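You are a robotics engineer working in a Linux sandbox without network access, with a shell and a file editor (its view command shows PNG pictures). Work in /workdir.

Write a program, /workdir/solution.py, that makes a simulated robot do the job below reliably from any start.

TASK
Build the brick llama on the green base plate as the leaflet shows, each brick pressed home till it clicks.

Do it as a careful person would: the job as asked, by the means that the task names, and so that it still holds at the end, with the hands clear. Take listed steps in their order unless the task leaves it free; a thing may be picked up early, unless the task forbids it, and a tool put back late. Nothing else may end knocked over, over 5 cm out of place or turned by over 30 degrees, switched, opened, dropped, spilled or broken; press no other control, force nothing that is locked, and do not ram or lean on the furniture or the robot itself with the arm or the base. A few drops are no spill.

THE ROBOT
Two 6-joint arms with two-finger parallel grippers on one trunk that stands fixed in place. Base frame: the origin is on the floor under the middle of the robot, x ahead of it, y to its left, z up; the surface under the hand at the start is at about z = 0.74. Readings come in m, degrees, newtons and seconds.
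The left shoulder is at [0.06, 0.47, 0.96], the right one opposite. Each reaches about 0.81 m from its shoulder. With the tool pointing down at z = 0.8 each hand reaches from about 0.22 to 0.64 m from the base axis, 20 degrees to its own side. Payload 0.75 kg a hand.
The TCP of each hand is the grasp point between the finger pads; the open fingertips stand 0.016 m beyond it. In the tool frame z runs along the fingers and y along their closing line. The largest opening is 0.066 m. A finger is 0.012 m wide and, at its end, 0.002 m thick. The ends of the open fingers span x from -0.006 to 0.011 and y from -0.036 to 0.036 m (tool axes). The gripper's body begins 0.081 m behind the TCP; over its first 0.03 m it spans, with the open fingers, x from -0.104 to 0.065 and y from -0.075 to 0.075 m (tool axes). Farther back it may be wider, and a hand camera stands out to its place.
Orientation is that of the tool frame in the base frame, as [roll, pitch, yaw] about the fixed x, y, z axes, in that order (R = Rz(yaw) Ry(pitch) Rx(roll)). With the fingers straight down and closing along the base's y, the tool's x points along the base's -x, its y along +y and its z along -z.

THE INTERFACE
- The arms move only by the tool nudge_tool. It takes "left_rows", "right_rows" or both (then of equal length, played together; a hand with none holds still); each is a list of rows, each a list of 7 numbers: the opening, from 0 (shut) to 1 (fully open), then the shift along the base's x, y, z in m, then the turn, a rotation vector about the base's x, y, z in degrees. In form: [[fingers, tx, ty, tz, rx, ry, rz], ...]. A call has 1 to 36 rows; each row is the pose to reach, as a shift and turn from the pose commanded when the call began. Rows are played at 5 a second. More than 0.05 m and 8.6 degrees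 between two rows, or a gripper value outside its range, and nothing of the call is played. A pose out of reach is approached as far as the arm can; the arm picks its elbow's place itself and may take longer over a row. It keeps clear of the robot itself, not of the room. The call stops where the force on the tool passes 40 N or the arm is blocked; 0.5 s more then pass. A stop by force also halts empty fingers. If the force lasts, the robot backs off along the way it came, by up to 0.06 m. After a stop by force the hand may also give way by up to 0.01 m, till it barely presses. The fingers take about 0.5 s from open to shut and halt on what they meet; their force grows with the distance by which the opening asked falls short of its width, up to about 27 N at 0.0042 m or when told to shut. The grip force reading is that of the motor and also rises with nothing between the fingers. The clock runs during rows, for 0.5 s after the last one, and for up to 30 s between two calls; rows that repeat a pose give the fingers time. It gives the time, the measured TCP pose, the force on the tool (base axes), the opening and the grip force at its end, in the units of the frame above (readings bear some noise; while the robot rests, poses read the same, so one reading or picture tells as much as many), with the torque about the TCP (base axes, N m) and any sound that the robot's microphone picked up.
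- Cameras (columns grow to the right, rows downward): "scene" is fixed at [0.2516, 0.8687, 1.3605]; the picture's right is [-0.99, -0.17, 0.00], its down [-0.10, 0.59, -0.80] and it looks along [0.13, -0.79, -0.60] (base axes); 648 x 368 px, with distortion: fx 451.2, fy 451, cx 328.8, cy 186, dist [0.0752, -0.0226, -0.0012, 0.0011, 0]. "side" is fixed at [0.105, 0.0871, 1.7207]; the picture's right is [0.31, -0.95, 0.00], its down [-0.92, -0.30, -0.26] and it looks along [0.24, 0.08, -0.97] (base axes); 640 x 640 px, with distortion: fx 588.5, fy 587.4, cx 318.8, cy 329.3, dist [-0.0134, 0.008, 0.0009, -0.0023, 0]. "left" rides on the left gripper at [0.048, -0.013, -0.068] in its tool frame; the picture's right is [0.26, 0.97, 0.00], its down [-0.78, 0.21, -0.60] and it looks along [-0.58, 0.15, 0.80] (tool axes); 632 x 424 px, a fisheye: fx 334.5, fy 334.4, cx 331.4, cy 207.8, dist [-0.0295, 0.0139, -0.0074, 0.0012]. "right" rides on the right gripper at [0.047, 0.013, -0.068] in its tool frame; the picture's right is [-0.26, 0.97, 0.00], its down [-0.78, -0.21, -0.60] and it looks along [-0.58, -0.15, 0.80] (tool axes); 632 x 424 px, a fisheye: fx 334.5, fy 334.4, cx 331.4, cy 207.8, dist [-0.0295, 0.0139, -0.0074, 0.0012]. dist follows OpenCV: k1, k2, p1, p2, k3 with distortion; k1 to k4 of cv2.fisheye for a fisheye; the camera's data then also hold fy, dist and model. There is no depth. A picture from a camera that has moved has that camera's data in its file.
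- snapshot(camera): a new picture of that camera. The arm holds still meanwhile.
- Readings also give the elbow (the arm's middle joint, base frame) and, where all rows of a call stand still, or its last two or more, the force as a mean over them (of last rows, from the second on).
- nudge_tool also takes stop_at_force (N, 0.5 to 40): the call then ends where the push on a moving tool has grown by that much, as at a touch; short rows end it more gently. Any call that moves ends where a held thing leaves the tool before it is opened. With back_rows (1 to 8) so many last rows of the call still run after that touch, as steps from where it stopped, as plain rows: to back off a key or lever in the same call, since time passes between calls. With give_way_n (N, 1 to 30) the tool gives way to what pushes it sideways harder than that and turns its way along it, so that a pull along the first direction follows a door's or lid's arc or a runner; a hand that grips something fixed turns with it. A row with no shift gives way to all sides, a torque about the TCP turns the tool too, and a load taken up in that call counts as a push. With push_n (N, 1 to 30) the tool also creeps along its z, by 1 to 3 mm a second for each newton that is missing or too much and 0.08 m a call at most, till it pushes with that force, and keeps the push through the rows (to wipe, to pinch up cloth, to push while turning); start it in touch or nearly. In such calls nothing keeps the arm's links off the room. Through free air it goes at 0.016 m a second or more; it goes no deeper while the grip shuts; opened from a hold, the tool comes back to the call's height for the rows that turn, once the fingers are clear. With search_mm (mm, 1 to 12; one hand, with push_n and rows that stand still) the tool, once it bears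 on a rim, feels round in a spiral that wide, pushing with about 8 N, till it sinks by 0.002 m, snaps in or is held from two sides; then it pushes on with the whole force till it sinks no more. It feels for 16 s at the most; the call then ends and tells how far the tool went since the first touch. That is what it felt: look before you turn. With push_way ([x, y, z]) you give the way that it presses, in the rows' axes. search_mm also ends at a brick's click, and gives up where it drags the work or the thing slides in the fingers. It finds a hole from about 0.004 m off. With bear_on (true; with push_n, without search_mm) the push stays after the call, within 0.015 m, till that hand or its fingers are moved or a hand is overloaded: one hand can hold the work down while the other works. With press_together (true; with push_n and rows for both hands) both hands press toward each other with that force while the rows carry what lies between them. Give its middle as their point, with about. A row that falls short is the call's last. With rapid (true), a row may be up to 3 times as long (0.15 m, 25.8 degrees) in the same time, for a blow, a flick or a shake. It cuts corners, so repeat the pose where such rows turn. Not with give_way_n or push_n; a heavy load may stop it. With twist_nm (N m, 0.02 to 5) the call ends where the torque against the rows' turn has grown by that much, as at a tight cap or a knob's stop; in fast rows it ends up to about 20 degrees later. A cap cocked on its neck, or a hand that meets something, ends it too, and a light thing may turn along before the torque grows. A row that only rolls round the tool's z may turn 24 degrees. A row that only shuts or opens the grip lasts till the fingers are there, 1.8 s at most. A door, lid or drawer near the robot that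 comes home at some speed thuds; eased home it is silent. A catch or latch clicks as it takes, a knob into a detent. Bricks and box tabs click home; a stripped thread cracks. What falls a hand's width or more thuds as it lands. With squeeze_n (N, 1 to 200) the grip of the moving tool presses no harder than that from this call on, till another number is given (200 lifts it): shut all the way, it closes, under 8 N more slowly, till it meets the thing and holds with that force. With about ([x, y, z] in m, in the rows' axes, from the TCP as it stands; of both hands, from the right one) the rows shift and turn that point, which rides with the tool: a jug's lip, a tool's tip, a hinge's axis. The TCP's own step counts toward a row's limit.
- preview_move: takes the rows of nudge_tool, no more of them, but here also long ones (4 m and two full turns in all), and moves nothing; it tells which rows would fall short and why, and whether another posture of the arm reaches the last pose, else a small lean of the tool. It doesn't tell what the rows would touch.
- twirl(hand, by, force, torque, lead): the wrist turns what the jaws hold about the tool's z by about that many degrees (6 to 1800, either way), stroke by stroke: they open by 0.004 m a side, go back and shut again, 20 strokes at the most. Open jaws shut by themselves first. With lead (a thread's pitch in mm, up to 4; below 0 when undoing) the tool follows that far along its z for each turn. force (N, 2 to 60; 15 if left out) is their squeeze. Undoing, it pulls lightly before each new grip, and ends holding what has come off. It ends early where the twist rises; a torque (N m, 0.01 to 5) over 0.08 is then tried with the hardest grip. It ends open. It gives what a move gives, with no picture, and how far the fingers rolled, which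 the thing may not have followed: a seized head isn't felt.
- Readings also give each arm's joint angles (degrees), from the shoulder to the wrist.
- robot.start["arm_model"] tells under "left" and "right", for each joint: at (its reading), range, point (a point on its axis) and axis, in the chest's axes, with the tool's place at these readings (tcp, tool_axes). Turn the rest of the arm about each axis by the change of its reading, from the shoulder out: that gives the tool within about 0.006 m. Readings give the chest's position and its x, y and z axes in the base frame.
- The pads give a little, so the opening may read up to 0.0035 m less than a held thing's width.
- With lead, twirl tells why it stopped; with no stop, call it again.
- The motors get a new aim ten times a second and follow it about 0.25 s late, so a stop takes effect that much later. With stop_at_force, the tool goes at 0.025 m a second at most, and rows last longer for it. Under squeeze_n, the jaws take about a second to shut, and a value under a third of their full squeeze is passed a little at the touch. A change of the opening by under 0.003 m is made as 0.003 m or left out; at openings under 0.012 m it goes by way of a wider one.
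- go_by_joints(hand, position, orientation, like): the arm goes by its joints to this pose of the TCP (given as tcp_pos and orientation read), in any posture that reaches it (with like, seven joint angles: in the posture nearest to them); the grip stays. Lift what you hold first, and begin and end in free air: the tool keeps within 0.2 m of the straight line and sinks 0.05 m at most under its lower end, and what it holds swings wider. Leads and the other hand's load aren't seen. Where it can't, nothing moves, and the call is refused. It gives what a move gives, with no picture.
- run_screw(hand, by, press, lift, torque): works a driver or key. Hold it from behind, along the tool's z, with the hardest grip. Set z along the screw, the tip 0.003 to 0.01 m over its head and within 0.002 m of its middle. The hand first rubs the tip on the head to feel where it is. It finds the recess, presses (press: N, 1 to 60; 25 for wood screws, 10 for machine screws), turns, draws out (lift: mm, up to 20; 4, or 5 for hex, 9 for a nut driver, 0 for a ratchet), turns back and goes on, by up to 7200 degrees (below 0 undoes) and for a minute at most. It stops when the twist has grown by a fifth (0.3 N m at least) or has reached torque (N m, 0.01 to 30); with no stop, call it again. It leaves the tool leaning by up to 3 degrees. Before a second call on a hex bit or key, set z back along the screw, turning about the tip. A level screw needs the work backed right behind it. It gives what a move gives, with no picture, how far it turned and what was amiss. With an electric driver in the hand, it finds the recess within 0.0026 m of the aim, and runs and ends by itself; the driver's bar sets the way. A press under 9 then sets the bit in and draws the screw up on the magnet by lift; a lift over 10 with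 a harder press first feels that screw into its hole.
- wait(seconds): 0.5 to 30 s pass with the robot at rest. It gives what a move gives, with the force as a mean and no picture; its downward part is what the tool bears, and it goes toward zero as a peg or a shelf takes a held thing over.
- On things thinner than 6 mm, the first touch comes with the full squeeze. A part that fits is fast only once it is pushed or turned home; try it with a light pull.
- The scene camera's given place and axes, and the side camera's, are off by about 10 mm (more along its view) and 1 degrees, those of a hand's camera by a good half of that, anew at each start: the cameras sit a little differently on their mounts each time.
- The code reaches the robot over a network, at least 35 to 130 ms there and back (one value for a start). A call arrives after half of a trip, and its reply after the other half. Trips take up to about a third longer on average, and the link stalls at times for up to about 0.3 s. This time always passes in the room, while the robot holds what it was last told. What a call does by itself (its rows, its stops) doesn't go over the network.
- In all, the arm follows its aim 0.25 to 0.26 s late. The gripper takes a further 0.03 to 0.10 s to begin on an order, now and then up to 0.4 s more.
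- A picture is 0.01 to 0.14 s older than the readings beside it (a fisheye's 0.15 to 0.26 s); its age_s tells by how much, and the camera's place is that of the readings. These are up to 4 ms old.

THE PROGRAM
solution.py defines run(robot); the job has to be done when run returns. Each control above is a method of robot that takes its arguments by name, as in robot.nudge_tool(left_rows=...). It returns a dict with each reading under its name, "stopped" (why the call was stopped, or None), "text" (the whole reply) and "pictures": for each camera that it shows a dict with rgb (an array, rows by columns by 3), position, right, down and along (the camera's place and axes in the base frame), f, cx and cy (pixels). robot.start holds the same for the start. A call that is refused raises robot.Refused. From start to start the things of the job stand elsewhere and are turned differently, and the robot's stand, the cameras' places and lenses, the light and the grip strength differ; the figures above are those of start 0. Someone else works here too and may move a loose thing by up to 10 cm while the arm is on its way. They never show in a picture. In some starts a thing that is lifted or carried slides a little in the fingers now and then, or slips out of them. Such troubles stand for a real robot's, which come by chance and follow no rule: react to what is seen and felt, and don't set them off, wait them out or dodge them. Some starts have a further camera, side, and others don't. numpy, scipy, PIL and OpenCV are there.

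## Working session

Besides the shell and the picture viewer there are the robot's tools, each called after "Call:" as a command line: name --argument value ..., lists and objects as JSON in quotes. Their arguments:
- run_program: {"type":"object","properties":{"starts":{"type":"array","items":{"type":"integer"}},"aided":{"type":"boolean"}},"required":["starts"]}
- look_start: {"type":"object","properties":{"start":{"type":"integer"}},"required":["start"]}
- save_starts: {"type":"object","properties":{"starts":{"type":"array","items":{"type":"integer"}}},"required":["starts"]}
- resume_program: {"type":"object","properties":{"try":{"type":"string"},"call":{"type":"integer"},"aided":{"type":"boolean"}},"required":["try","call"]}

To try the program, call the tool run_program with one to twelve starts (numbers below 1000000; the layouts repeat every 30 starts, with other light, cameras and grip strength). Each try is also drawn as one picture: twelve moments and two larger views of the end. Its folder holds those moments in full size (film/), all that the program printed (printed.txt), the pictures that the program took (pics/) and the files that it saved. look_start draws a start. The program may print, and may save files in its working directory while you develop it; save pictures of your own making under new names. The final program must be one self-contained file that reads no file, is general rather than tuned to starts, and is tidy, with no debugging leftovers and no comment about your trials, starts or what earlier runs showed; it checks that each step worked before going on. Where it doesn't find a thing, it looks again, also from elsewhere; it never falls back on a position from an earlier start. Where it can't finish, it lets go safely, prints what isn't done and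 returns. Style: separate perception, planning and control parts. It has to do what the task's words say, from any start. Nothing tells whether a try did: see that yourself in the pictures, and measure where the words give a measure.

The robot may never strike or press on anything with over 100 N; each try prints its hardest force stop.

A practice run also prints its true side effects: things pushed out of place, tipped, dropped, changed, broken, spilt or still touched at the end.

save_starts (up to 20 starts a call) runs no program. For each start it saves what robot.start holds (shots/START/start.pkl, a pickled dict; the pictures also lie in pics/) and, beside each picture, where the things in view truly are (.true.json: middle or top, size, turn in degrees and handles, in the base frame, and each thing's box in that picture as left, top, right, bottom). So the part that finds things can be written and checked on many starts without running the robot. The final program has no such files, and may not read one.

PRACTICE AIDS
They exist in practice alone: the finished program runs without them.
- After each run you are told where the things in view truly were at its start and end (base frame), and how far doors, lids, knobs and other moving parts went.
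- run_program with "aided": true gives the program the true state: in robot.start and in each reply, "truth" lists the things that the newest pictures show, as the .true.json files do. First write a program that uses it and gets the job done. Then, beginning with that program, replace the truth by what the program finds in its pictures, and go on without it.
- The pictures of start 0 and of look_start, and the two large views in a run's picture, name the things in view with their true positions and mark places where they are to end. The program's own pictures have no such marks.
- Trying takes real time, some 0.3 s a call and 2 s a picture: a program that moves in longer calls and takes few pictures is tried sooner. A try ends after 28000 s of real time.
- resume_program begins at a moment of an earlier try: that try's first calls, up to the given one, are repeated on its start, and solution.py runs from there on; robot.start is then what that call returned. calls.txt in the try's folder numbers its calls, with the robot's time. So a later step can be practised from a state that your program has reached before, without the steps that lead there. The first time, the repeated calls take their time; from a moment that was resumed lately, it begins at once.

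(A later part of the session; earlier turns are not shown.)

```bash
cd /workdir && sed -n 331,470p src/i_build.py
```

```text
        self.find_plate(arm.look())
        if not arrived:
            self.sweep(lambda: False)
            raise Mishap("something lies where the plate was to go")

    # ----- Building -----

    def view_seat(self, seat):
        """Holds the brick over its seat, but so far aside that the camera sees the llama, and finds the llama."""
        arm, load, scene = self.arm, self.load, self.scene
        room, outline = Room(scene), model_outline(scene.built)
        hover = self.holding(raised(seat, PLACE_HOVER))

        def sight(tool):
            seen = load.hides(arm.foresee(tool), tool).visible(outline, scene.plate)
            return (seen.kinds == EDGE).sum() + 0.2 * len(seen.points) - norm((tool - hover)[:3, 3]) / MM

        shifts = grid([0, -0.025, -0.05], [0, -0.035, 0.035], [0]) @ rot((0, 0, yaw_of(hover))).T
        tools = [tool for tool in (shifted(hover, shift) for shift in shifts) if arm.kinematics.reaches(tool, 2 * MM)
                 and room.clearance(arm.kinematics, tool, load.width, load.points()) > 10 * MM]
        self.travel(max(tools, key=sight, default=hover))
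        self.find_plate(self.see_load())

    def misalignment(self, step):
        """Looks at the held brick and the llama; gives how far the brick is beside its seat, and how far above it."""
        picture = self.see_load()
        if not self.scene.track_plate(picture):
            self.find_plate(picture)
        feet = step.kind.shape.studs * [1, 1, 0]
        errors = apply(inv(self.scene.plate @ step.place) @ self.arm.tool @ self.load.place, feet) - feet
        return norm(errors[:, :2]).max(), errors[:, 2].mean()

    def all_fast(self, step):
        """Whether the step's brick and all before it have clicked, and none has popped open since."""
        return self.ear.fast >= len({*self.scene.built, step})

    def press_home(self, step, patience):
        """Presses the held brick down, harder while it is on the studs but silent; tells whether it has sunk.

        A brick that stays up is given so many presses if it sits true, else one; and one more if it has begun to sink.
        """
        arm, plate = self.arm, self.scene.plate
        point = apply(plate @ step.place, (step.held_at * PITCH, 0, 0))
        for presses, force in enumerate(np.arange(8 + 2.6 * step.studs, 36, 5), 1):
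            slant = step.slant * DEG * (1.5 if self.ear.fast < len(self.scene.built) else 1)
            arm.press(force * plate[:3, :3] @ rot((0, slant, 0)) @ -UP, point)
            aside, height = self.misalignment(step)
            allowed = (patience if aside < 0.45 * MM else 1) + (height < 3 * MM)
            if (self.all_fast(step) if height < 2 * MM else presses >= allowed) or arm.force[2] > 29:
                break
        arm.relax()
        return (height < 1.5 * MM and aside < 2 * MM) or self.all_fast(step)

    def make_fast(self, step, patience=4):
        """Presses till all joints have clicked and stay shut when the fingers open; tells whether the brick is on.

        A brick that lies flush after the hardest presses is home, also where its click has not been heard.
        """
        for _ in range(3):
            if (step not in self.scene.built or not self.all_fast(step)) and not self.press_home(step, patience):
                return False
            self.loosen(Room(self.scene, built=[other for other in self.scene.built if other is not step]))
            if self.all_fast(step):
                return True
            self.arm.grip(0, rows=5)
        self.ear.fast += self.ear.clicks == 0
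        return True

    def seated(self, step, height):
        """The tool pose that holds the brick that high over its seat."""
        kinematics, tool = self.arm.kinematics, self.holding(self.scene.plate @ step.place)
        if (Room(self.scene).clearance(kinematics, tool, self.load.width + 4 * MM) < 0.3 * MM
                or not all(kinematics.reaches(raised(tool, h), 2 * MM) for h in (0, PLACE_HOVER))):
            raise Mishap(f"the {step.kind} cannot be brought to its seat as it is held")
        return raised(tool, height)

    def feel_for_studs(self, step, patience):
        """Sets the held brick on its studs, some times over till it sits true; tells whether it has gone home."""
        arm, scene = self.arm, self.scene
        beside = [other for other in scene.built if other.layer == step.layer and abs(other.middle - step.middle) < 2.6]
        away = sum(np.sign(step.middle - other.middle) for other in beside) * 1.5 * MM * scene.plate[:3, 0]
        arm.straight(shifted(self.seated(step, 30 * MM), 2 * away))
        arm.land(shifted(self.seated(step, 9 * MM), 1.5 * away), 9 * MM * UP + away)
        self.misalignment(step)
        bias = np.zeros(3)
        for _ in range(5):
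            goal = self.seated(step, 2.5 * MM)
            arm.land(shifted(goal, -bias), 9 * MM * UP + away, touching=True)
            bias += 0.4 * (arm.tool - goal)[:3, 3] * [1, 1, 0]
            aside, height = self.misalignment(step)
            if height > STUD_HEIGHT + 0.7 * MM:
                bias += 0.5 * MM * UP
            if (aside < 1 * MM or height < 2.5 * MM) and self.make_fast(step, patience):
                return True
        return False

    def comes_off(self):
        """Lifts the held brick off the studs and tells whether it came alone; a plate that comes along is put back."""
        arm, scene, low = self.arm, self.scene, self.arm.tool
        arm.straight(raised(low, 15 * MM))
        picture = self.see_load()
        stays = fit_model(picture, scene.built, scene.plate)
        follows = fit_model(picture, scene.built, arm.tool @ inv(low) @ scene.plate)
        if follows.evidence() > max(stays.evidence(), 0) + 20:
            arm.land(low, 10 * MM * UP, touching=True)
            return False
        arm.straight(raised(low, PLACE_HOVER))
        return True

    def set_on(self, step):
        """Brings the held brick to its studs, unless it is on them, and presses it home, harder with each round."""
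        scene = self.scene
        for patience in (2, 3, 4):
            if near(self.arm.tool @ self.load.place, scene.plate @ step.place, 2 * ON_SEAT, 20 * DEG):
                aside, height = self.misalignment(step)
                if (aside < 1.5 * MM or height < 2.5 * MM) and self.make_fast(step, patience):
                    return
                if not self.comes_off():
                    continue
            self.view_seat(scene.plate @ step.place)
            if self.feel_for_studs(step, patience):
                return
        if not self.comes_off():
            self.release(Room(scene))
        raise Mishap(f"the {step.kind} does not click")

    def attach(self, step):
        """Adds the held brick to the llama."""
        scene, ear = self.scene, self.ear
        self.trouble_spot = (scene.plate @ step.place)[:3, 3]
        ear.clicks, ear.fast = 0, min(ear.fast, len(scene.built))
        try:
            self.set_on(step)
        except Mishap:
            if not self.all_fast(step):
                raise
        room = Room(scene)
        scene.built.append(step)
        self.release(room)
```

```bash
cd /workdir && cat dev/dev.py; cat dev/d.sh; cat src/h_arm.py
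```

```text
from t6 import *
import os,lib,traceback
LOG=[];T0=time.time()
OUT=[]
def note(*a): OUT.append(' '.join(map(str,a)));print(OUT[-1],file=open('notes.txt','a'))
lib.print=note
def f1(d): return ' '.join('%.1f'%v for v in np.r_[d[:3]*1e3,d[3:]/DEG])
class DArm(Arm):
    tag='';n=0
    def play(s,aims):
        a0=s.angles.copy()
        try: super().play(aims)
        finally:
            DArm.clock=s.reply['clock']
            LOG.append(dict(kind='move',side=s.side,a0=a0,aims=np.array(aims),a=s.angles.copy(),F=s.reply[s.side+'_ft_force'],gap=s.gap,text=s.reply['text'],tool=s.tool))
    def call(s,control,**kw):
        rep=super().call(control,**kw);DArm.clock=rep.get('clock',getattr(DArm,'clock',0));ex=[e for e in extra(rep) if 'picture' not in e]
        if 'camera' in kw: DArm.truth=rep.get('truth');ex=[e for e in ex if 'heard' in e]
        if ex: note('    t%.0f'%DArm.clock,[f.name for f in traceback.extract_stack() if f.filename.endswith('lib.py') and f.name not in('play','send','follow','call')][-1],[e[:200] for e in ex])
        return rep
    def land(s,goal,origin,touching=False):
        super().land(goal,origin,touching);DArm.le=(s.tool-goal)[:3,3]*1e3;LOG[-1]['land']=(touching,DArm.le)
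    def press(s,force,point,**kw):
        super().press(force,point,**kw)
        if norm(force)>2: note('    press %.0f'%norm(force),s.force,'gap',s.gap)
    def look(s):
        p=super().look();DArm.n+=1;DArm.last=p;q=copy.copy(p);q.image=cv2.imencode('.png',np.uint8(p.image+0.5))[1]
        LOG.append(dict(kind='pic',n=DArm.n,pic=q,tool=s.tool,state=copy.deepcopy((DArm.b.scene.plate,len(DArm.b.scene.built),DArm.b.load and (DArm.b.load.kind,DArm.b.load.place),[(t.kind,t.place) for t in DArm.b.scene.loose])),truth=DArm.truth));return p
QS={}
_fh=lib.fit_held
def fh(*a):
    f=_fh(*a);QS['held']=f.quality();d=difference(a[3],f.place)
    if f.quality()<0.4 or norm(d[:3])>2*MM or norm(d[3:])>3*DEG: note('    held #%d q%.2f moved'%(DArm.n,f.quality()),f1(d))
    return f
lib.fit_held=fh
SHOTS=[];_cal=lib.calibrate
def cal(shots): SHOTS.append(shots);_cal(shots)
lib.calibrate=cal
class Abort(Exception): pass
LIMIT=dict(real=3500,mishaps=14,moves=70,sweeps=14)
class Counting:
    def __init__(s,r): s.r=r;s.calls=0;s.start=r.start;s.Refused=r.Refused
    def __getattr__(s,k):
        f=getattr(s.r,k)
        def g(**kw):
            if time.time()-T0>LIMIT['real'] or sum(l.startswith('Mishap') for l in OUT)>=LIMIT['mishaps']: raise Abort()
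            s.calls+=1;return f(**kw)
        return g
lib.Arm=DArm
class DBuilder(Builder):
    def __init__(s,robot):
        s.robot=Counting(robot);super().__init__(s.robot);DArm.b=s
    def misalignment(s,step):
        p=s.scene.plate;e=super().misalignment(step);d=difference(p,s.scene.plate);note('  #%d'%DArm.n,f1(difference(s.scene.plate@step.place,s.arm.tool@s.load.place)),'q%.0f'%(QS['held']*100),'pl',f1(d) if norm(d[:3])>1.2*MM or norm(d[3:])>0.6*DEG else '');return e
    def pick(s,m):
        r=super().pick(m)
        if r and m.grasp.skew>0.01: note('    gap after skew %.1f'%(s.arm.gap*1e3))
        return r
    def release(s,room):
        super().release(room)
        if s.watch and len(s.scene.built)>6: tower(s)
    watch=False
    def sweep(s,done):
        s.dump('state_%03d.pkl'%s.robot.calls);note('sweep c%d'%s.robot.calls,'missing',list(map(str,s.scene.missing())),s.scene.plate_seen);LIMIT['sweeps']-=1
        if LIMIT['sweeps']<0: raise Abort()
        super().sweep(done)
    def look_at(s,spot,heading):
        p=super().look_at(spot,heading);note('  look #%d'%DArm.n if p else '  no view',(spot[:2]*1e3).round(),'missing',list(map(str,s.scene.missing())),s.scene.plate_seen);return p
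    def dump(s,name):
        rs=[a.robot for a in s.arms.values()];r=s.robot;s.robot=None
        for a in s.arms.values(): a.robot=None;a.reply={k:v for k,v in a.reply.items() if k!='pictures'}
        s.ncalls=r.calls;pickle.dump(s,open(name,'wb'));s.robot=r
        for a in s.arms.values(): a.robot=r
    @staticmethod
    def resume(robot,name):
        s=pickle.load(open(name,'rb'));s.robot=Counting(robot);s.robot.calls=s.ncalls;DArm.b=s
        s.scene.built=LLAMA[:len(s.scene.built)]
        if not hasattr(s,"ear"): s.ear=Ear();s.ear.fast=len(s.scene.built)
        for a in s.arms.values():
            a.robot=s.robot;a.ear=s.ear
            if not hasattr(a,'first_picture'): a.first_picture=pickle.load(open('/workdir/shots/0/start.pkl','rb'))['pictures'][a.side]
        return s
    def carry_out(s,m):
        s.dump('state_%03d.pkl'%s.robot.calls)
        LIMIT['moves']-=1
        if LIMIT['moves']<0: raise Abort()
        note('c%d t%.0f r%.0f'%(s.robot.calls,getattr(DArm,'clock',0),time.time()-T0),m.side,m.brick.kind if m.brick else 'PLATE','step %d'%LLAMA.index(m.step) if m.step else 'stage','lean %.0f skew %.0f'%(m.grasp.lean/DEG,m.grasp.skew/DEG),(m.place[:2,3]*1e3).round(),'->',(m.goal[:2,3]*1e3).round(),'head %.0f'%wrapd(yaw_of(m.goal@m.grasp.tool)/DEG+180))
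        super().carry_out(m)
    def survey(s):
        super().survey();shots=SHOTS[-1]
        for a in s.arms.values(): note('cal',a.eye.errors[:6]/DEG,fmt(a.eye.errors[6:]))
        note('misfit ----','leaflet %.3f'%s.scene.leaflet_x,'missing',list(map(str,s.scene.missing())),'n',len(s.scene.loose),'plate',None if s.scene.plate is None else (s.scene.plate[:3,3]*1e3,yaw_of(s.scene.plate)/DEG))
        pickle.dump(shots,open('shots.pkl','wb'))
def wrapd(a): return (a+180)%360-180
def save():
    pickle.dump(LOG,open('log.pkl','wb'))
    print('moves',sum(l[0]=='c' and l[1]!='a' for l in OUT),'pics',DArm.n,'pops',sum('pop' in l for l in OUT),'looks',sum('look #' in l for l in OUT),'real %.0f'%(time.time()-T0));print('\n'.join([l[:130] for l in OUT if l.startswith(('Mishap','DONE','The')) or 'thud' in l][-8:]))
def unpack(e):
    p=copy.copy(e['pic']);p.image=np.float32(cv2.imdecode(p.image,1));return p
def drive(b,survey=True):
    try: b.build();b.withdraw();note('DONE',len(b.scene.built))
    except Abort: note('The run was aborted',len(b.scene.built))
    except Exception: traceback.print_exc(limit=-3,file=sys.stdout)
    save();sys.stdout.flush()
def tower(b,cam='scene'):
    tr=b.robot.snapshot(camera=cam).get('truth') or []
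    note('   truth',' '.join('%s:%.0f,%.0f,%.0f/%s'%(str(tkind(t)).replace(' ',''),*(np.array(t['centre'])*1e3),t['tilt']) for t in sorted(tr,key=lambda t:t['centre'][2]) if tkind(t) and t['centre'][2]>0.8 and 'red' not in t['name'] and 'round' not in t['name']))
def anti(brick):
    shape,axes=brick.kind.shape,brick.place[:3,:3];tilt=tilt_of(brick.place)
    lines=[unit(np.cross(axes[:,2],UP))] if tilt>20*DEG else [axes[:,0],axes[:,1]]
    point=np.r_[brick.middle[:2],max(brick.middle[2]-5*MM,BOARD_Z+3*MM)]
    for line in lines:
        width=np.ptp(shape.corners@axes.T@line)
        for sign,lean in grid([1,-1],LEANS[abs(LEANS)>20*DEG]):
            heading=np.arctan2(sign*line[1],sign*line[0])-np.pi/2;g=grasp_at(point,heading,lean,width)
            turn=tool_axes(heading,lean-78*DEG*np.sign(lean))@g.tool[:3,:3].T@axes
            if width<50*MM and tilt_of(turn)>tilt+60*DEG: yield replace(g,tool=inv(brick.place)@g.tool),turn
def scramble(b,names):
    """dev only: tips bricks over (a name twice: upside down)"""
    keep=lib.turnovers;last=None
    for name in names:
        lib.turnovers=anti
        c=sorted([t for t in b.scene.loose if str(t.kind)==name],key=lambda t:(t.upright,norm(t.middle[:2]-[0.38,0.15])))
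        m=next(filter(None,(b.planner.turn_over(t) for t in c)),None);lib.turnovers=keep
        if m is None: note('no way to tip',name);continue
        try: b.carry_out(m)
        except Mishap as e: note('scramble mishap',e);b.recover()
        LIMIT['sweeps']+=1;b.sweep(lambda:not b.scene.missing())
        note('  now',[(str(t.kind),(t.middle*1e3).round().tolist(),round(tilt_of(t.place)/DEG),round(t.quality,2),round(t.evidence)) for t in b.scene.loose if not t.upright])
def inject(plan):
    """dev only: lets the load go during the nth loaded travel, at that share of the way"""
    count=[0];keep=DBuilder.travel
    def travel(s,goal):
        if s.load and len(s.load.parts)==1:
            count[0]+=1
            if count[0] in plan:
                arm=s.arm;path=Room(s.scene).route(arm.kinematics,arm.tool,goal,s.load.width,s.load.points())
                arm.follow(path[:max(2,int(len(path)*plan[count[0]]))]);arm.grip(s.load.width+5*MM,rows=2);arm.grip(0,rows=4)
                note('INJECT drop',s.load.kind,(arm.tool[:3,3]*1e3).round());raise Mishap('dropped on purpose')
        keep(s,goal)
    DBuilder.travel=travel;LIMIT.update(real=3000,mishaps=16,sweeps=16)
def drop_now(s):
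    arm=s.arm;arm.grip(s.load.width+5*MM,rows=2);arm.grip(0,rows=4)
    note('INJECT drop',s.load.kind,(arm.tool[:3,3]*1e3).round());raise Mishap('dropped on purpose')
def inject_seat(plan):
    """dev only: lets the brick of these steps go from the hover over its seat (9: from 30 mm, 2.5: from 16 mm)"""
    def seated(s,step,height):
        k=LLAMA.index(step)
        if k in plan and abs(plan[k]*MM-height)<1e-6:
            if plan.pop(k)<5: s.arm.straight(Builder.seated(s,step,16*MM))
            drop_now(s)
        return Builder.seated(s,step,height)
    DBuilder.seated=seated;LIMIT.update(real=3000,mishaps=16,sweeps=16)
def try_move(b,m):
    try: b.carry_out(m)
    except Mishap as e: note('test mishap',e);b.recover()
    LIMIT['sweeps']+=1;b.sweep(lambda:not b.scene.missing())
def fetch_test(b,name,pred):
    p=b.planner
    for t in sorted([t for t in b.scene.loose if str(t.kind)==name and t.upright],key=lambda t:norm(t.middle[:2]-[0.42,0.1])):
        room=Room(b.scene,[t]);opts=[(0,s,g) for g in fetching_grasps(t.kind.shape) if pred(g) for s in p.arms]
        for m in p.ways_to_pick(t,room,opts):
            for goal in p.free_goals(m.side,m.grasp,t.kind.shape,np.eye(4),t.middle,room):
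                note('TEST',name);try_move(b,replace(m,goal=goal));return
    note('no way to test',name)
def tip_test(b,name,axis):
    p=b.planner;t=[t for t in b.scene.loose if str(t.kind)==name][0];sh=t.kind.shape;room=Room(b.scene,[t]);ways=[]
    for g in (fallen_grasps(t) if not t.upright else grasps_of(sh)):
        line=(t.place@g.tool)[:3,1]
        if abs(line@t.place[:3,axis])>0.9 and abs(g.lean)>28*DEG: ways.append((g,rot(line*np.sign(g.lean)*78*DEG)@t.place[:3,:3]))
    for side,g,turn in p.ways_to_handle(t,room,ways):
        for goal in p.free_goals(side,g,sh,sh.resting(turn),t.middle,room):
            note('TIP',name);try_move(b,Move(side,t,t.place,g,goal));note('  now',[(str(t.kind),(t.middle*1e3).round().tolist(),round(tilt_of(t.place)/DEG)) for t in b.scene.loose if not t.upright]);return
    note('no way to tip',name)
def inject_refuse(plan):
    """dev only: the first n presses of these steps are left out"""
    def press_home(s,step,patience):
        k=LLAMA.index(step)
        if plan.get(k,0)>0: plan[k]-=1;note('    refused');return False
        return Builder.press_home(s,step,patience)
    def comes_off(s):
        r=Builder.comes_off(s);note('    comes_off #%d'%DArm.n,r);return r
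    DBuilder.press_home=press_home;DBuilder.comes_off=comes_off
#!/bin/bash
# digest without the uneventful moves
for r in /workdir/runs/$1_start*; do r=$(basename $r); echo "== $r"; python3 /workdir/dev/dig.py $r | grep -vE '^c[0-9]+ r[0-9]+ . [a-z]+ [a-z0-9]+ (stage lean -?[0-9]+ [^|<]*head -?[0-9]+$|step [0-9]+ lean -?[0-9]+ [^|<]*\| (\([^)]*\) ){1,2}(p[0-9]+ \([^)]*\) )?C p[0-9]+ \([^)]*\)( L[0-9]+ L[0-9]+)?$)' | cut -c1-${2:-700}; done


# =============================================================================
# Control
# =============================================================================

class Mishap(Exception):
    """Something did not go as planned; the scene has to be looked at again."""


class Ear:
    """Counts the clicks that the robot hears, and by them and the pops how many of the bricks are fast."""

    def __init__(self):
        self.clicks = self.fast = 0

    def listen(self, reply):
        heard = " ".join(re.findall("heard: (.*)", reply["text"]))
        self.clicks += heard.count("click")
        self.fast += heard.count("click") - heard.count("pop")


def sag(angles):
    """How far the arm's weight pulls each joint beyond its motor's aim."""
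    upper, fore = np.cos(angles[1]), np.cos(angles[1] + angles[2])
    return np.array([0, 0.96 * upper + 0.87 * fore, 0.3 * fore, 0, 0, 0]) * DEG


def slop(angles):
    """How far friction keeps each joint behind while it turns."""
    return np.array([0.12, 0.32, 0.34, 0.14, 0.12, 0.16]) * DEG + sag(angles) * [0, 0.58, 0, 0, 0, 0]


class Arm:
    """One arm with its camera. It moves to true poses in spite of its joints' sag, slop and offsets."""

    # For each joint: the least turn that counts as one, the best turn with which to run into a goal, the wind-up
    # that gives no torque yet, and the torque in N m for each radian beyond that.
    STILL = np.array([0.02, 0.03, 0.03, 0.08, 0.05, 0.1]) * DEG
    RUN_IN = np.array([0.5, 0.7, 0.7, 1.0, 1.0, 1.0]) * DEG
    DEAD_ZONE = np.array([0, 0.8, 0.2, 0, 0, 0]) * DEG
    STIFFNESS = np.array([5.3, 4.3, 9.0, 2.0, 2.0, 2.0]) / DEG

    def __init__(self, robot, side, ear):
        self.robot, self.side, self.ear = robot, side, ear
        self.kinematics = Kinematics(robot.start, side)
        self.read(robot.start)
        self.first_picture = robot.start["pictures"][side]
        self.nominal = inv(self.kinematics.tool(self.angles)) @ camera_pose(self.first_picture)
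        self.eye = Eye(self.kinematics, self.nominal)
        self.aim = self.angles - 0.75 * sag(self.angles)
        self.landings = 0
        self.opening = FULL_GAP

    def read(self, reply):
        turn = Rotation.from_euler("xyz", reply[f"{self.side}_orientation"], degrees=True).as_matrix()
        self.angles = self.kinematics.angles(pose(reply[f"{self.side}_tcp_pos"], turn))
        self.gap = reply[f"{self.side}_finger_gap"]
        self.force = np.array(reply[f"{self.side}_ft_force"])
        self.reply = reply

    def call(self, control, **arguments):
        reply = control(**arguments)
        self.ear.listen(reply)
        return reply

    @property
    def tool(self):
        return self.eye.tool(self.angles)

    def snapshot(self):
        return self.call(self.robot.snapshot, camera=self.side)["pictures"][self.side]

    def picture(self, data, angles, gap):
        tool = self.eye.tool(angles)
        return Picture(data, self.eye.camera(angles), [solid @ inv(tool) for solid in finger_solids(gap)])

    def look(self):
        return self.picture(self.snapshot(), self.angles, self.gap)

    def foresee(self, tool):
        """A stand-in for a picture from that tool pose, which tells what would be in sight."""
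        return self.picture(self.first_picture, self.kinematics.angles(tool) - self.eye.offsets, self.gap)

    def play(self, aims):
        """Sends the motors' aims through these joint angles."""
        before = previous = self.kinematics.tool(self.aim)
        poses = []
        for a, b in zip([self.aim, *aims], aims):
            goal = self.kinematics.tool(b)
            count = strides(previous, goal, 0.045, 8 * DEG)
            poses += [self.kinematics.tool(a + (b - a) * (k + 1) / count) for k in range(count)]
            previous = goal
        for first in range(0, len(poses), 36):
            batch = poses[first:first + 36]
            self.send([[self.opening / FULL_GAP, *(p - before)[:3, 3], *rotvec(p[:3, :3] @ before[:3, :3].T) / DEG]
                       for p in batch], batch[-1])
            before = batch[-1]
        self.aim = aims[-1]

    def send(self, rows, goal):
        """Plays rows that end at the goal. If the arm stops or falls short, its aim is taken from its readings."""
        try:
            self.read(self.call(self.robot.nudge_tool, **{f"{self.side}_rows": rows}))
        except self.robot.Refused as refusal:
            trouble = str(refusal)
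        else:
            trouble = self.reply["stopped"]
            if "out of reach" in self.reply["text"]:
                self.landings = 0
                if strides(goal, self.kinematics.tool(self.angles - sag(self.angles)), 15 * MM, 3 * DEG) > 1:
                    trouble = trouble or "the pose is out of reach"
        if trouble:
            self.aim, self.landings = self.angles - 0.5 * sag(self.angles), 0
            raise Mishap(f"the {self.side} arm did not get there: {trouble}")

    def lead(self, path):
        """Motor aims for a path of true joint angles: each joint is led by its slop, taken up before it turns."""
        aims, here = [], self.angles
        side = np.clip((self.aim + sag(here) - here) / slop(here), -1, 1)
        for goal in np.array(path) - self.eye.offsets:
            moves = abs(goal - here) > self.STILL
            new_side = np.where(moves, np.sign(goal - here), side)
            if (abs(new_side - side) > 1)[1:3].any():
                aims.append(here - sag(here) + new_side * slop(here))
            here, side = np.where(moves, goal, here), new_side
            aims.append(here - sag(here) + side * slop(here))
        return aims

    def follow(self, path, ease=(0.45, 0.15, 0, 0)):
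        """Moves through true joint angles, slowing toward the last."""
        before = path[-2] if len(path) > 1 else self.angles + self.eye.offsets
        self.play(self.lead([*path[:-1], *(path[-1] + share * (before - path[-1]) for share in ease)]))

    def straight(self, goal):
        self.follow(self.kinematics.line(self.tool, goal, 0.015))

    def land(self, goal, origin, touching=False):
        """Comes to the goal from the shift origin, with a slight turn that keeps every joint sliding to the end.

        In free air, what is left to go then tells where the motors truly aim.
        """
        angles = self.kinematics.angles(goal)
        turns = grid(*[np.array([-1.2, -0.7, -0.35, 0.35, 0.7, 1.2]) * DEG] * 3)
        runs = np.c_[np.tile(-origin, (len(turns), 1)), turns] @ np.linalg.inv(self.kinematics.jacobian(angles)).T
        unfit = (np.log(abs(runs) / self.RUN_IN + 1e-9) ** 2).sum(1) + 100 * (runs[:, 1] < 0)
        run = runs[unfit.argmin()]
        path = self.kinematics.line(self.tool, self.kinematics.tool(angles - run), 0.012)
        self.follow([*path, path[-1], angles], (1, 0.9, 0.7, 0.45, 0.2, 0, 0))
        if not touching:
            self.landings += 1
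            gain = max(1 / self.landings, 0.4)
            credible = gain * 15 * MM / max(norm((self.tool - goal)[:3, 3]), gain * 15 * MM)
            self.aim = self.aim + gain * credible * (self.angles + self.eye.offsets - angles)

    def find_aim(self):
        """Lands where it stands, in free air, to learn afresh where the motors aim."""
        self.landings = 0
        with suppress(Mishap):
            self.land(self.tool, 8 * MM * UP)

    def grip(self, opening, rows=3):
        self.opening = min(opening, FULL_GAP)
        self.play([self.aim] * rows)

    def press(self, force, point):
        """Winds each joint up by just what makes the tool bear with that force on that point."""
        wrench = np.r_[force, np.cross(point - self.tool[:3, 3], force)]
        torques = wrench @ self.kinematics.jacobian(self.angles + self.eye.offsets)
        aim = self.angles - sag(self.angles) + torques / self.STIFFNESS + self.DEAD_ZONE * np.sign(torques)
        with suppress(Mishap):
            self.play([*np.linspace(self.aim, aim, 6)[1:], aim, aim])

    def relax(self):
        """Takes all the wind-up out of the joints, without moving them."""
        aim = self.angles - sag(self.angles)
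        self.play([*np.linspace(self.aim, aim, 3)[1:], aim])
```

```bash
cd /workdir && cat src/g_plan.py
```

```text
# =============================================================================
# Planning
# =============================================================================

LEAFLET_SLOPE = 60 * DEG
TRUNK_X = 0.165             # no part of a hand comes nearer to the robot's trunk
TIP_HEIGHT = 8.5 * MM       # of the fingertips over the foot of a brick, clear of the studs beside it
WIDEST_GRASP = 50 * MM
PICK_HOVER = 60 * MM
PLACE_HOVER = 40 * MM
ON_SEAT = 7 * MM            # a brick this near to its seat is resting on its studs
PICK_SLACK = 1 * MM         # reach to spare for taking a brick
PRESS_SLACK = 14 * MM       # reach to spare for pressing one home
LEANS = np.array([0, 8, -8, 16, -16, 24, -24, 30, -30, 35, -35, 40, -40, 44, 48]) * DEG


class Room:
    """What the hand has to keep off: the trunk, the table, the leaflet, bricks and what stands beside the board."""

    def __init__(self, scene, without=(), built=None, model=True, spare=0.0):
        self.scene = scene
        parts = [(thing.kind.shape, thing.place, 0) for thing in scene.loose if thing not in without]
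        parts += [(shape, place, spare) for shape, place in scene.model(built) if model]
        self.frames = np.array([inv(place @ pose(shape.box.mean(0))) for shape, place, _ in parts]).reshape(-1, 4, 4)
        self.halves = np.array([np.ptp(shape.box, axis=0) / 2 + more for shape, _, more in parts]).reshape(-1, 1, 3)

    def distance(self, points):
        """How far points are from the nearest brick or the leaflet."""
        beyond = abs(apply(self.frames, points)) - self.halves
        bricks = (norm(np.maximum(beyond, 0)) + np.minimum(beyond.max(-1), 0)).min(0, initial=1)
        leaflet = (points - [self.scene.leaflet_x, 0, BOARD_Z]) @ [-np.sin(LEAFLET_SLOPE), 0, np.cos(LEAFLET_SLOPE)]
        return np.minimum(bricks, leaflet)

    def clearance(self, kinematics, tool, gap, load=None):
        """The room left around the hand, the forearm and the points of a load, given in the tool frame."""
        local, margins = hand_points(round(gap, 3))
        forearm = np.linspace(kinematics.wrist(tool), kinematics.elbow(kinematics.angles(tool)), 10)
        points, margins = np.r_[apply(tool, local), forearm], np.r_[margins, np.full(10, 0.05)]
        ground = np.where(self.scene.on_board(points, -3 * MM), BOARD_Z, TABLE_Z)
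        floor = np.where(margins > 5 * MM, self.scene.height_under(points), ground)
        room = (np.minimum(self.distance(points), points[:, 2] - floor) - margins).min()
        room = min(room, points[:-10, 0].min() - TRUNK_X)
        if load is not None:
            carried = apply(tool, load)
            room = min(room, self.distance(carried).min(), carried[:, 2].min() - BOARD_Z)
        return room

    def opening(self, kinematics, tools, width):
        """The widest of some finger gaps round a brick that keeps the hand clear at these poses, or None."""
        for side, needed in ((10, 6), (7, 4), (5, 2.5), (3.5, 1.5)):
            gap = min(width + 2 * side * MM, FULL_GAP)
            if all(self.clearance(kinematics, tool, gap) > needed * MM for tool in tools):
                return gap
        return None

    def route(self, kinematics, start, goal, gap, load=None):
        """Joint angles from one tool pose to another, over the lowest of some heights that is clear."""
        def lifted(tool, z):
            high = raised(tool, max(z - tool[2, 3], 0))
            inward = unit((kinematics.shoulder - kinematics.wrist(high)) * [1, 1, 0])
            while kinematics.slack(high) < 0:
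                high = shifted(high, 5 * MM * inward)
            return high

        needed = min(22 * MM, *(self.clearance(kinematics, end, gap, load) - 3 * MM for end in (start, goal)))
        best = -np.inf, None
        for z in (0, *np.arange(0.82, 1.04, 0.03)):
            over = [kinematics.angles(lifted(end, z)) for end in (start, goal)]
            legs = [kinematics.line(start, kinematics.tool(over[0])), kinematics.arc(*over),
                    kinematics.line(kinematics.tool(over[1]), goal)]
            rooms = [min(self.clearance(kinematics, kinematics.tool(a), gap, load) for a in leg) for leg in legs]
            room = min(rooms[0] - needed, rooms[1] - 22 * MM, rooms[2] - needed)
            if room > best[0] + 1 * MM:
                best = room, np.r_[legs[0], legs[0][-1:], legs[1], legs[1][-1:], legs[2]]
            if room > 0:
                break
        return best[1]


@dataclass(eq=False)
class Grasp:
    """The tool's pose in a brick's frame while it holds the brick, and that at which its fingers close.

    The two differ in a grasp askew, where the pads turn the brick; the fingers then have to span more than its width.
    """

    tool: np.ndarray
    approach: np.ndarray
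    width: float
    span: float
    lean: float

    def held(self, tool, place):
        """The pose in the tool frame of a brick that lay at a place, once the pads have centred it between them."""
        miss = difference(tool, place @ self.approach) * [1, 0, 1, 0, 1, 0]
        return pose(miss[:3], miss[3:]) @ inv(self.tool)


def grasp_at(point, heading, lean, width, skew=0.0, frame=np.eye(4)):
    """A grasp with the lower corner of the fingertips at the height of the point, and the pads centred over it."""
    tools = []
    for axes in (tool_axes(heading, lean), tool_axes(heading + skew, lean)):
        tip = point + 4.5 * MM * (abs(np.sin(lean)) * UP + axes[:, 2] * [1, 1, 0])
        tools.append(inv(frame) @ pose(tip - axes @ FINGERTIP, axes))
    return Grasp(*tools, width, width / np.cos(skew) + 16 * MM * abs(np.tan(skew)), lean)


@lru_cache
def grasps_of(shape, held_at=0.0, widest=33 * MM):
    """The grasps of an upright brick, that many studs along its length from its middle."""
    point = np.array([held_at * PITCH, 0, TIP_HEIGHT])
    quarters = (0, 2) if held_at else range(4)
    ways = [(quarter * np.pi / 2, 2 * shape.half[1 - quarter % 2]) for quarter in quarters]
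    return [grasp_at(point, heading, lean, width) for heading, width in ways for lean in LEANS if width < widest]


@lru_cache
def lifting_grasps(shape):
    """The grasps that are good for carrying an upright brick."""
    off_middle = min(round(shape.half[0] / PITCH - 1, 1), 1.5)
    places = [-0.3] if shape.form == "slope" else sorted({0, -off_middle, off_middle})
    return [grasp for held_at in places for grasp in grasps_of(shape, held_at, WIDEST_GRASP)]


@lru_cache
def fetching_grasps(shape):
    """Grasps askew or near an end, which only serve to fetch an upright brick from the limit of the reach."""
    leans, height = [*LEANS[abs(LEANS) > 20 * DEG], 52 * DEG], 10 * MM * UP
    if shape.form == "round":
        return [grasp_at(height, heading, lean, 2 * shape.half[0])
                for heading, lean in grid(np.arange(24) * 15 * DEG, leans)]
    grasps = []
    for quarter, skew, lean in grid(range(4), np.array([0, 15, -15, 30, -30, 42, -42]) * DEG, leans):
        along, across = np.roll(shape.half, int(quarter))
        spare = max(along - 7.5 * MM - 17 * MM * abs(np.tan(skew)), 0)
        point = rot((0, 0, quarter * np.pi / 2))[:, 0] * -spare * np.sign(lean) + height
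        if shape.form == "slope":
            point = np.array([0, 0, 2.5]) * MM if quarter % 2 else np.array([-4.8, 0, 5]) * MM
        grasp = grasp_at(point, quarter * np.pi / 2, lean, 2 * across, skew)
        if abs(np.tan(skew)) < 0.75 * along / across and grasp.span < FULL_GAP - 7 * MM:
            grasps.append(grasp)
    return grasps


def fallen_grasps(brick, skews=(0,)):
    """The grasps of a fallen brick across its upright faces."""
    shape, axes, tilt = brick.kind.shape, brick.place[:3, :3], tilt_of(brick.place)
    lines = [axes[:, 0], axes[:, 1]] if tilt > 160 * DEG else [unit(np.cross(axes[:, 2], UP))]
    if tilt < 105 * DEG:
        lines.append(axes[:, 2])
    point = apply(brick.place, shape.box.mean(0) - [5 * MM * (shape.form == "slope"), 0, 0]) - 3 * MM * UP
    point[2] = max(point[2], BOARD_Z + 3 * MM)
    for line in lines:
        width = np.ptp(shape.solid @ axes.T @ line)
        for sign, lean, skew in grid([1, -1], LEANS, skews) if width < WIDEST_GRASP else ():
            heading = np.arctan2(sign * line[1], sign * line[0]) - np.pi / 2
            yield grasp_at(point, heading, lean, width, skew, brick.place)


def turnovers(brick):
    """Ways to roll a fallen brick toward upright, as (grasp, the brick's turn when it is let go).

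    The hand swings about its closing line. The long brick, which it cannot span, is tipped sideways off its flank.
    """
    shape, axes = brick.kind.shape, brick.place[:3, :3]
    for grasp in fallen_grasps(brick):
        closing_line = (brick.place @ grasp.tool)[:3, 1]
        hand, margins = hand_points(round(grasp.width + 7 * MM, 3))
        if abs(closing_line @ axes[:, 2]) > 0.9 and 2 * shape.half[0] > WIDEST_GRASP:
            axis, rolls = unit(np.cross(axes[:, 2], UP)), [49]
        else:
            axis, rolls = closing_line * np.sign(grasp.lean), [66, 78, 90] * bool(abs(grasp.lean) > 20 * DEG)
        for roll in rolls:
            turn, short = (rot(axis * angle * DEG) @ axes for angle in (roll, roll - 6))
            heights = apply(shape.resting(turn) @ grasp.tool, hand)[:, 2] - margins
            if heights.min() > 1.5 * MM and tilt_of(shape.settled(pose(turn=short))) < tilt_of(axes) - 45 * DEG:
                yield grasp, turn


def shiftings(brick):
    """Ways to carry a fallen brick as it lies, in the form of turnovers."""
    return ((grasp, brick.place[:3, :3]) for grasp in fallen_grasps(brick, np.array([0, 15, -15, 28, -28]) * DEG))


def backed(tool, distance):
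    return tool @ pose(-distance * UP)


def hovering(tool):
    """The pose from which a hand looks at what it is about to grasp: back along its fingers, and not too flat."""
    excess = max(np.pi - tilt_of(tool) - 42 * DEG, 0)
    return backed(pose(tool[:3, 3], rot(excess * unit(np.cross(UP, tool[:3, 2]))) @ tool[:3, :3]), PICK_HOVER)


def strain(kinematics, tools, least):
    """The cost of working near the end of the reach; infinite with less than the least slack."""
    slack = kinematics.slack(tools)
    return np.where(slack < least, np.inf, (np.maximum(least + 30 * MM - slack, 0) / (20 * MM)) ** 2)


def lean_cost(grasp, pressing):
    return (grasp.lean / ((14 if pressing else 32) * DEG)) ** 2


def lifting_cost(grasp):
    return lean_cost(grasp, False) + grasp.width / 0.05 + (grasp.span - grasp.width) / 0.01


def promising(costs, count=300):
    """Indices of finite costs from the least upward, skipping more and more of them."""
    order = np.argsort(costs, None)[:np.isfinite(costs).sum()]
    ranks = np.unique(np.geomspace(1, len(order), count).astype(int)) - 1 if len(order) else []
    return zip(*np.unravel_index(order[ranks], costs.shape))


@dataclass(eq=False)
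class Move:
    """One hand takes a brick from a place to a goal: onto the llama as a step, or elsewhere on the board.

    Without a loose brick, the hand carries the plate by the brick of the step.
    """

    side: str
    brick: Thing
    place: np.ndarray
    grasp: Grasp
    goal: np.ndarray
    step: Step = None
    cost: float = 0.0

    @property
    def approach(self):
        return self.place @ self.grasp.approach


class Planner:
    """Chooses what to do next from what is known of the scene."""

    def __init__(self, scene, arms):
        self.scene, self.arms = scene, arms
        self.site = None
        self.failures = []

    def wariness(self, side, tool):
        """A cost for doing again what has just failed."""
        return 3 * sum(side == other and near(tool, failed, 0.02, 0.3) for other, failed in self.failures)

    def can_pick(self, side, room, place, grasp):
        kinematics, tool = self.arms[side], place @ grasp.approach
        poses = [tool, backed(tool, 15 * MM), hovering(tool)]
        return (all(kinematics.reaches(p, PICK_SLACK) for p in (*poses, raised(tool, PLACE_HOVER)))
                and room.opening(kinematics, poses, grasp.span) is not None)

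    def can_place(self, side, room, tool, width, slack=PICK_SLACK):
        kinematics, poses = self.arms[side], [tool, raised(tool, 12 * MM), raised(tool, PLACE_HOVER)]
        return all(kinematics.reaches(p, slack) for p in poses) and room.opening(kinematics, poses, width) is not None

    def effort(self, side, tool, slack):
        """The cost of a tool pose, by the stretch of the arm and the roll of the wrist."""
        kinematics = self.arms[side]
        return float(strain(kinematics, tool, slack)) + 0.4 * (kinematics.angles(tool)[5] / (120 * DEG)) ** 2

    def ways_to_press(self, step, plate):
        """The better hands and grasps for pressing the brick of a step home, as (cost, side, grasp)."""
        stand = copy.copy(self.scene)
        stand.plate = plate
        room = Room(stand, without=stand.loose, built=LLAMA[:LLAMA.index(step)])
        ways = []
        for side in self.arms:
            for grasp in grasps_of(step.kind.shape, step.held_at):
                tool = plate @ step.place @ grasp.tool
                if abs(grasp.lean) < 33 * DEG and self.can_place(side, room, tool, grasp.width, PRESS_SLACK):
                    cost = self.effort(side, tool, PRESS_SLACK) + lean_cost(grasp, True) + self.wariness(side, tool)
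                    ways.append((cost, side, grasp))
        least = min((way[0] for way in ways), default=0)
        return [way for way in ways if way[0] < least + 2.5]

    def ways_to_pick(self, brick, room, options, turns=None):
        """Of options (cost, side, grasp), the moves that can pick the brick up, the cheapest first."""
        moves = []
        for cost, side, grasp in options:
            for turn in turns or brick.kind.shape.alike():
                tool = brick.place @ turn @ grasp.approach
                if self.arms[side].slack(tool) > PICK_SLACK:
                    total = cost + self.effort(side, tool, PICK_SLACK) + self.wariness(side, tool)
                    moves.append(Move(side, brick, brick.place @ turn, grasp, None, cost=total))
        moves.sort(key=lambda move: move.cost)
        return (move for move in moves if self.can_pick(move.side, room, move.place, move.grasp))

    def ways_to_lift(self, brick, room, sorts=(lifting_grasps, fetching_grasps)):
        """The moves that can lift an upright brick with the first of these sorts of grasp that allows any."""
        shape = brick.kind.shape
        for grasps in sorts:
            options = [(lifting_cost(grasp) + norm(apply(grasp.tool, FINGERTIP)[:2]) / 0.02, side, grasp)
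                       for grasp in grasps(shape) for side in self.arms]
            moves = self.ways_to_pick(brick, room, options, shape.alike()[:1])
            for first in moves:
                return chain([first], moves)
        return []

    def spots(self, shape, room, reserved):
        """Poses on the board with free room around a brick, and the cost of each."""
        points = grid(np.arange(0.26, 0.58, 0.015), np.arange(-0.3, 0.45, 0.015), [BOARD_Z])
        yaws = np.arange(12) * np.pi / 6
        poses = flat_poses(np.concatenate([np.c_[points, np.full(len(points), yaw)] for yaw in yaws]))
        poses = poses[self.scene.on_board(apply(poses, shape.box), 12 * MM).all(1)]
        edge = apply(poses, box_skin([*np.c_[-shape.half, shape.half], (5 * MM, 5 * MM)], 17 * MM)[::2])
        free = room.distance(edge.reshape(-1, 3)).reshape(len(poses), -1).min(1)
        if reserved is not None:
            free = np.minimum(free, (abs(apply(inv(reserved), edge)[..., :2]) - PLATE.shape.half).max(-1).min(1))
        return poses[free > 16 * MM], np.maximum(45 * MM - free[free > 16 * MM], 0) / (15 * MM)

    def stage(self, brick, step, lifts):
        """A move that lays a brick on a free spot from which, in its turn, one hand can press it home."""
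        room, later_room = Room(self.scene, [brick]), self.room_at(step, [brick], 12 * MM)
        poses, costs = self.spots(brick.kind.shape, room, None if step is LLAMA[0] else self.site)
        presses = self.ways_to_press(step, later_room.scene.plate)
        if not (lifts and presses and len(poses)):
            return None
        costs += norm(poses[:, :3, 3] - brick.middle) / 0.3
        costs += np.min([cost + strain(self.arms[side], poses @ turn @ grasp.tool, PICK_SLACK + 8 * MM)
                         for cost, side, grasp in presses for turn in brick.kind.shape.alike()], 0)
        carries = [lift.cost + strain(self.arms[lift.side], poses @ lift.grasp.tool, PICK_SLACK + 3 * MM)
                   for lift in lifts]
        for k, n in promising(costs + carries):
            lift, goal = lifts[k], poses[n]
            if (self.can_place(lift.side, room, goal @ lift.grasp.tool, lift.grasp.width)
                    and any(self.ways_to_pick(Thing(brick.kind, goal), later_room, presses))):
                return replace(lift, goal=goal)
        return None

    def free_goals(self, side, grasp, shape, rest, origin, room):
        """Free poses on the board, in the attitude rest, at which a hand can let a brick go; the nearest first."""
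        poses, costs = self.spots(shape, room, self.site)
        poses, costs = poses @ rest, costs + 2 * ~self.scene.on_board(poses[:, :3, 3], 80 * MM)
        costs += norm(poses[:, :3, 3] - origin) / 0.1 + strain(self.arms[side], poses @ grasp.tool, PICK_SLACK + 3 * MM)
        return (poses[n] for n in promising(costs, 100)
                if self.can_place(side, room, poses[n] @ grasp.tool, grasp.width))

    def ways_to_handle(self, brick, room, ways, slack=PICK_SLACK):
        """Of ways (grasp, turn) with a fallen brick, those that a hand can take, as (side, grasp, turn)."""
        options = [(self.effort(side, brick.place @ grasp.approach, slack) + lifting_cost(grasp) + 8 * tilt_of(turn)
                    + self.wariness(side, brick.place @ grasp.approach), side, grasp, turn)
                   for grasp, turn in ways for side in self.arms]
        return ((side, grasp, turn) for cost, side, grasp, turn in sorted(options, key=lambda option: option[0])
                if cost < np.inf and self.can_pick(side, room, brick.place, grasp))

    def can_take(self, brick, room):
        if brick.upright:
            return any(self.ways_to_lift(brick, room))
        return any(self.ways_to_handle(brick, room, shiftings(brick)))

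    def lies_handy(self, brick, room):
        """Whether a brick could be lifted or, if it is not upright, turned over with reach to spare."""
        if brick.upright:
            return any(self.ways_to_lift(brick, room))
        return any(self.ways_to_handle(brick, room, turnovers(brick), 20 * MM))

    def turn_over(self, brick):
        """A move that rolls a fallen brick toward upright or, failing that, lays it where this can be done."""
        shape, room = brick.kind.shape, Room(self.scene, [brick])
        for ways in (turnovers, shiftings):
            for side, grasp, turn in islice(self.ways_to_handle(brick, room, ways(brick)), 10):
                for goal in self.free_goals(side, grasp, shape, shape.resting(turn), brick.middle, room):
                    if self.lies_handy(Thing(brick.kind, shape.settled(goal)), room):
                        return Move(side, brick, brick.place, grasp, goal)
        return None

    def room_at(self, step, without, spare):
        """The room as it will be when a step's turn has come, with so much to spare round the llama."""
        later = copy.copy(self.scene)
        later.built = LLAMA[:LLAMA.index(step)]
        later.plate = self.site if self.site is not None and later.built else later.plate
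        return Room(later, without, spare=spare)

    def awkwardness(self, plates):
        """For a stack of plate poses, the cost of the hardest step that is left."""
        def easiest(step):
            seats = plates @ raised(step.place, 0.02)
            return np.min([lean_cost(grasp, True) + strain(arm, seats @ grasp.tool, PRESS_SLACK)
                           for arm in self.arms.values() for grasp in grasps_of(step.kind.shape, step.held_at)
                           if abs(grasp.lean) < 20 * DEG], 0)

        return np.max([easiest(step) for step in self.scene.to_do], 0)

    def in_the_way(self, plates, brick):
        """For a stack of plate poses, whether the brick lies too near to the plate."""
        points = apply(brick.place, brick.kind.shape.filling) - plates[:, None, :3, 3]
        return (abs(points @ plates[:, :3, :2]) - PLATE.shape.half).max(-1).min(-1) < 16 * MM

    def sites(self):
        """Poses to which the plate could be carried, first those where building is easy and few bricks lie."""
        yaws = np.arange(24) * np.pi / 12
        plates = flat_poses(grid(np.arange(0.28, 0.52, 0.015), np.arange(-0.2, 0.4, 0.015), [BOARD_Z], yaws))
        plates = plates[self.scene.on_board(apply(plates, PLATE.shape.box), 10 * MM).all(1)]
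        centre = np.mean([brick.middle for brick in self.scene.loose], 0)
        costs = 3 * self.awkwardness(plates) + sum(self.in_the_way(plates, brick) for brick in self.scene.loose)
        costs += norm(plates[:, :3, 3] - centre) / 0.15
        for site in (plates[n] for n in promising(costs)):
            if self.carry_plate(site) and all(self.can_take(b, Room(self.scene, [b])) for b in self.blockers(site)):
                yield site

    def blockers(self, site):
        return [brick for brick in self.scene.loose if self.in_the_way(site[None], brick)[0]]

    def make_way(self, brick):
        """A move that carries the llama away from a brick from which it keeps the hands."""
        scene = self.scene
        if not scene.built or self.can_take(brick, Room(scene, [brick])) or scene.lies_on_model(brick):
            return None
        later = copy.copy(scene)
        for later.plate in islice(self.sites(), 150):
            if not self.blockers(later.plate) and self.can_take(brick, Room(later, [brick], spare=12 * MM)):
                return self.carry_plate(later.plate)
        return None

    def carry_plate(self, site):
        """A move that takes the plate by one of its top bricks to the site, once that is clear."""
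        built, room = self.scene.built or LLAMA[:1], Room(self.scene, self.blockers(site), model=False)
        tops = [s for s in built if not any(o.layer > s.layer and abs(o.middle - s.middle) < 2 for o in built)]
        for step in sorted(tops, key=lambda s: abs(s.middle - 5)):
            around = Room(self.scene, built=[other for other in built if other is not step])
            place = self.scene.plate @ step.place
            options = [(lean_cost(grasp, False) + self.effort(side, place @ grasp.tool, PICK_SLACK), side, grasp)
                       for side in self.arms for grasp in grasps_of(step.kind.shape, step.held_at)]
            for cost, side, grasp in sorted(options, key=lambda option: option[0]):
                if (cost < np.inf and self.can_place(side, room, site @ step.place @ grasp.tool, grasp.width)
                        and self.can_pick(side, around, place, grasp)):
                    return Move(side, None, place, grasp, site @ step.place, step)
        return None

    def assignment(self):
        """A loose brick for each step that is left, as far as there are any, the nearest first.

        Where too many seem to lie about, those on the plate's site count, and then the best known.
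        """
        counts, chosen = Counter(step.kind for step in self.scene.to_do), {}
        blockers = [] if self.site is None else self.blockers(self.site)
        known = sorted(self.scene.loose, key=lambda t: (t not in blockers, -t.evidence * t.view))
        for kind, count in counts.items():
            bricks = [t for t in known if t.kind == kind][:count]
            bricks.sort(key=lambda t: min(norm(t.middle - arm.shoulder) for arm in self.arms.values()))
            chosen.update(zip((step for step in self.scene.to_do if step.kind == kind), bricks))
        return {step: chosen[step] for step in self.scene.to_do if step in chosen}

    def put_aside(self, step, bricks, unblock=True):
        """A move that stages the brick of a step or, first, a brick that is in the hand's way there."""
        brick = bricks[step]
        lifts = self.ways_to_lift(brick, Room(self.scene, [brick]))
        move = self.stage(brick, step, list(islice(lifts, 12)))
        if move or not unblock:
            return move
        for lift in islice(self.ways_to_lift(brick, Room(self.scene, bricks.values())), 6):
            for other in bricks:
                alone = Room(self.scene, [t for t in self.scene.loose if t is not bricks[other]])
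                if other is not step and not self.can_pick(lift.side, alone, lift.place, lift.grasp):
                    move = self.put_aside(other, bricks, unblock=False)
                    if move:
                        return move
        return None

    def build_step(self, step, bricks):
        """A move that adds a step's brick to the llama or, where no one grasp does for that, stages it."""
        presses = self.ways_to_press(step, self.scene.plate)
        for brick in sorted((b for b in bricks.values() if b.kind == step.kind), key=lambda b: b is not bricks[step]):
            for move in self.ways_to_pick(brick, Room(self.scene, [brick]), presses):
                return replace(move, step=step, goal=self.scene.plate @ step.place)
        return self.put_aside(step, bricks)

    def press_in_place(self, step):
        """A move that presses a brick home where it has dropped onto its seat."""
        scene, seat = self.scene, self.scene.plate @ step.place
        for brick in (brick for brick in scene.loose if brick.kind == step.kind):
            place = step.kind.shape.turned_like(brick.place, seat)
            if near(place, seat, ON_SEAT, 10 * DEG):
                presses = self.ways_to_press(step, scene.plate)
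                for move in self.ways_to_pick(brick, Room(scene, [brick]), presses, [inv(brick.place) @ place]):
                    return replace(move, step=step, goal=seat)
        return None

    def face_plate(self):
        """Turns the llama's nose to the handier end of the bare plate."""
        plates = self.scene.plate @ np.array(PLATE.shape.alike())
        first = [min((way[0] for way in self.ways_to_press(LLAMA[0], plate)), default=50) for plate in plates]
        self.scene.plate = plates[np.argmin(3 * np.minimum(self.awkwardness(plates), 2) + first)]

    def moves(self):
        """The moves that are called for, the most urgent first; None stands for one that cannot be made."""
        scene, bricks = self.scene, self.assignment()
        yield self.press_in_place(scene.to_do[0])
        yield from (self.turn_over(brick) for brick in bricks.values() if not brick.upright)
        yield from (self.put_aside(step, bricks) for step in bricks if scene.lies_on_model(bricks[step]))
        if not scene.built:
            self.face_plate()
        if self.awkwardness(scene.plate[None])[0] < (2 if len(scene.built) < 2 else 4):
            self.site = None
        elif self.site is None or not self.carry_plate(self.site):
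            self.site = next(self.sites(), None)
        for step in list(bricks)[1:]:
            used = [bricks[earlier] for earlier in bricks if LLAMA.index(earlier) <= LLAMA.index(step)]
            if not any(self.ways_to_lift(bricks[step], self.room_at(step, used, 6 * MM), [lifting_grasps])):
                yield self.put_aside(step, bricks)
        if self.site is not None and scene.built:
            blockers = self.blockers(self.site)
            in_the_way = [step for step in bricks if bricks[step] in blockers]
            yield from (self.put_aside(step, bricks) for step in in_the_way)
            if not in_the_way:
                yield self.carry_plate(self.site)
        if scene.to_do[0] in bricks:
            yield self.build_step(scene.to_do[0], bricks)
            yield self.make_way(bricks[scene.to_do[0]])

    def next_move(self):
        return next(filter(None, self.moves()), None)
```

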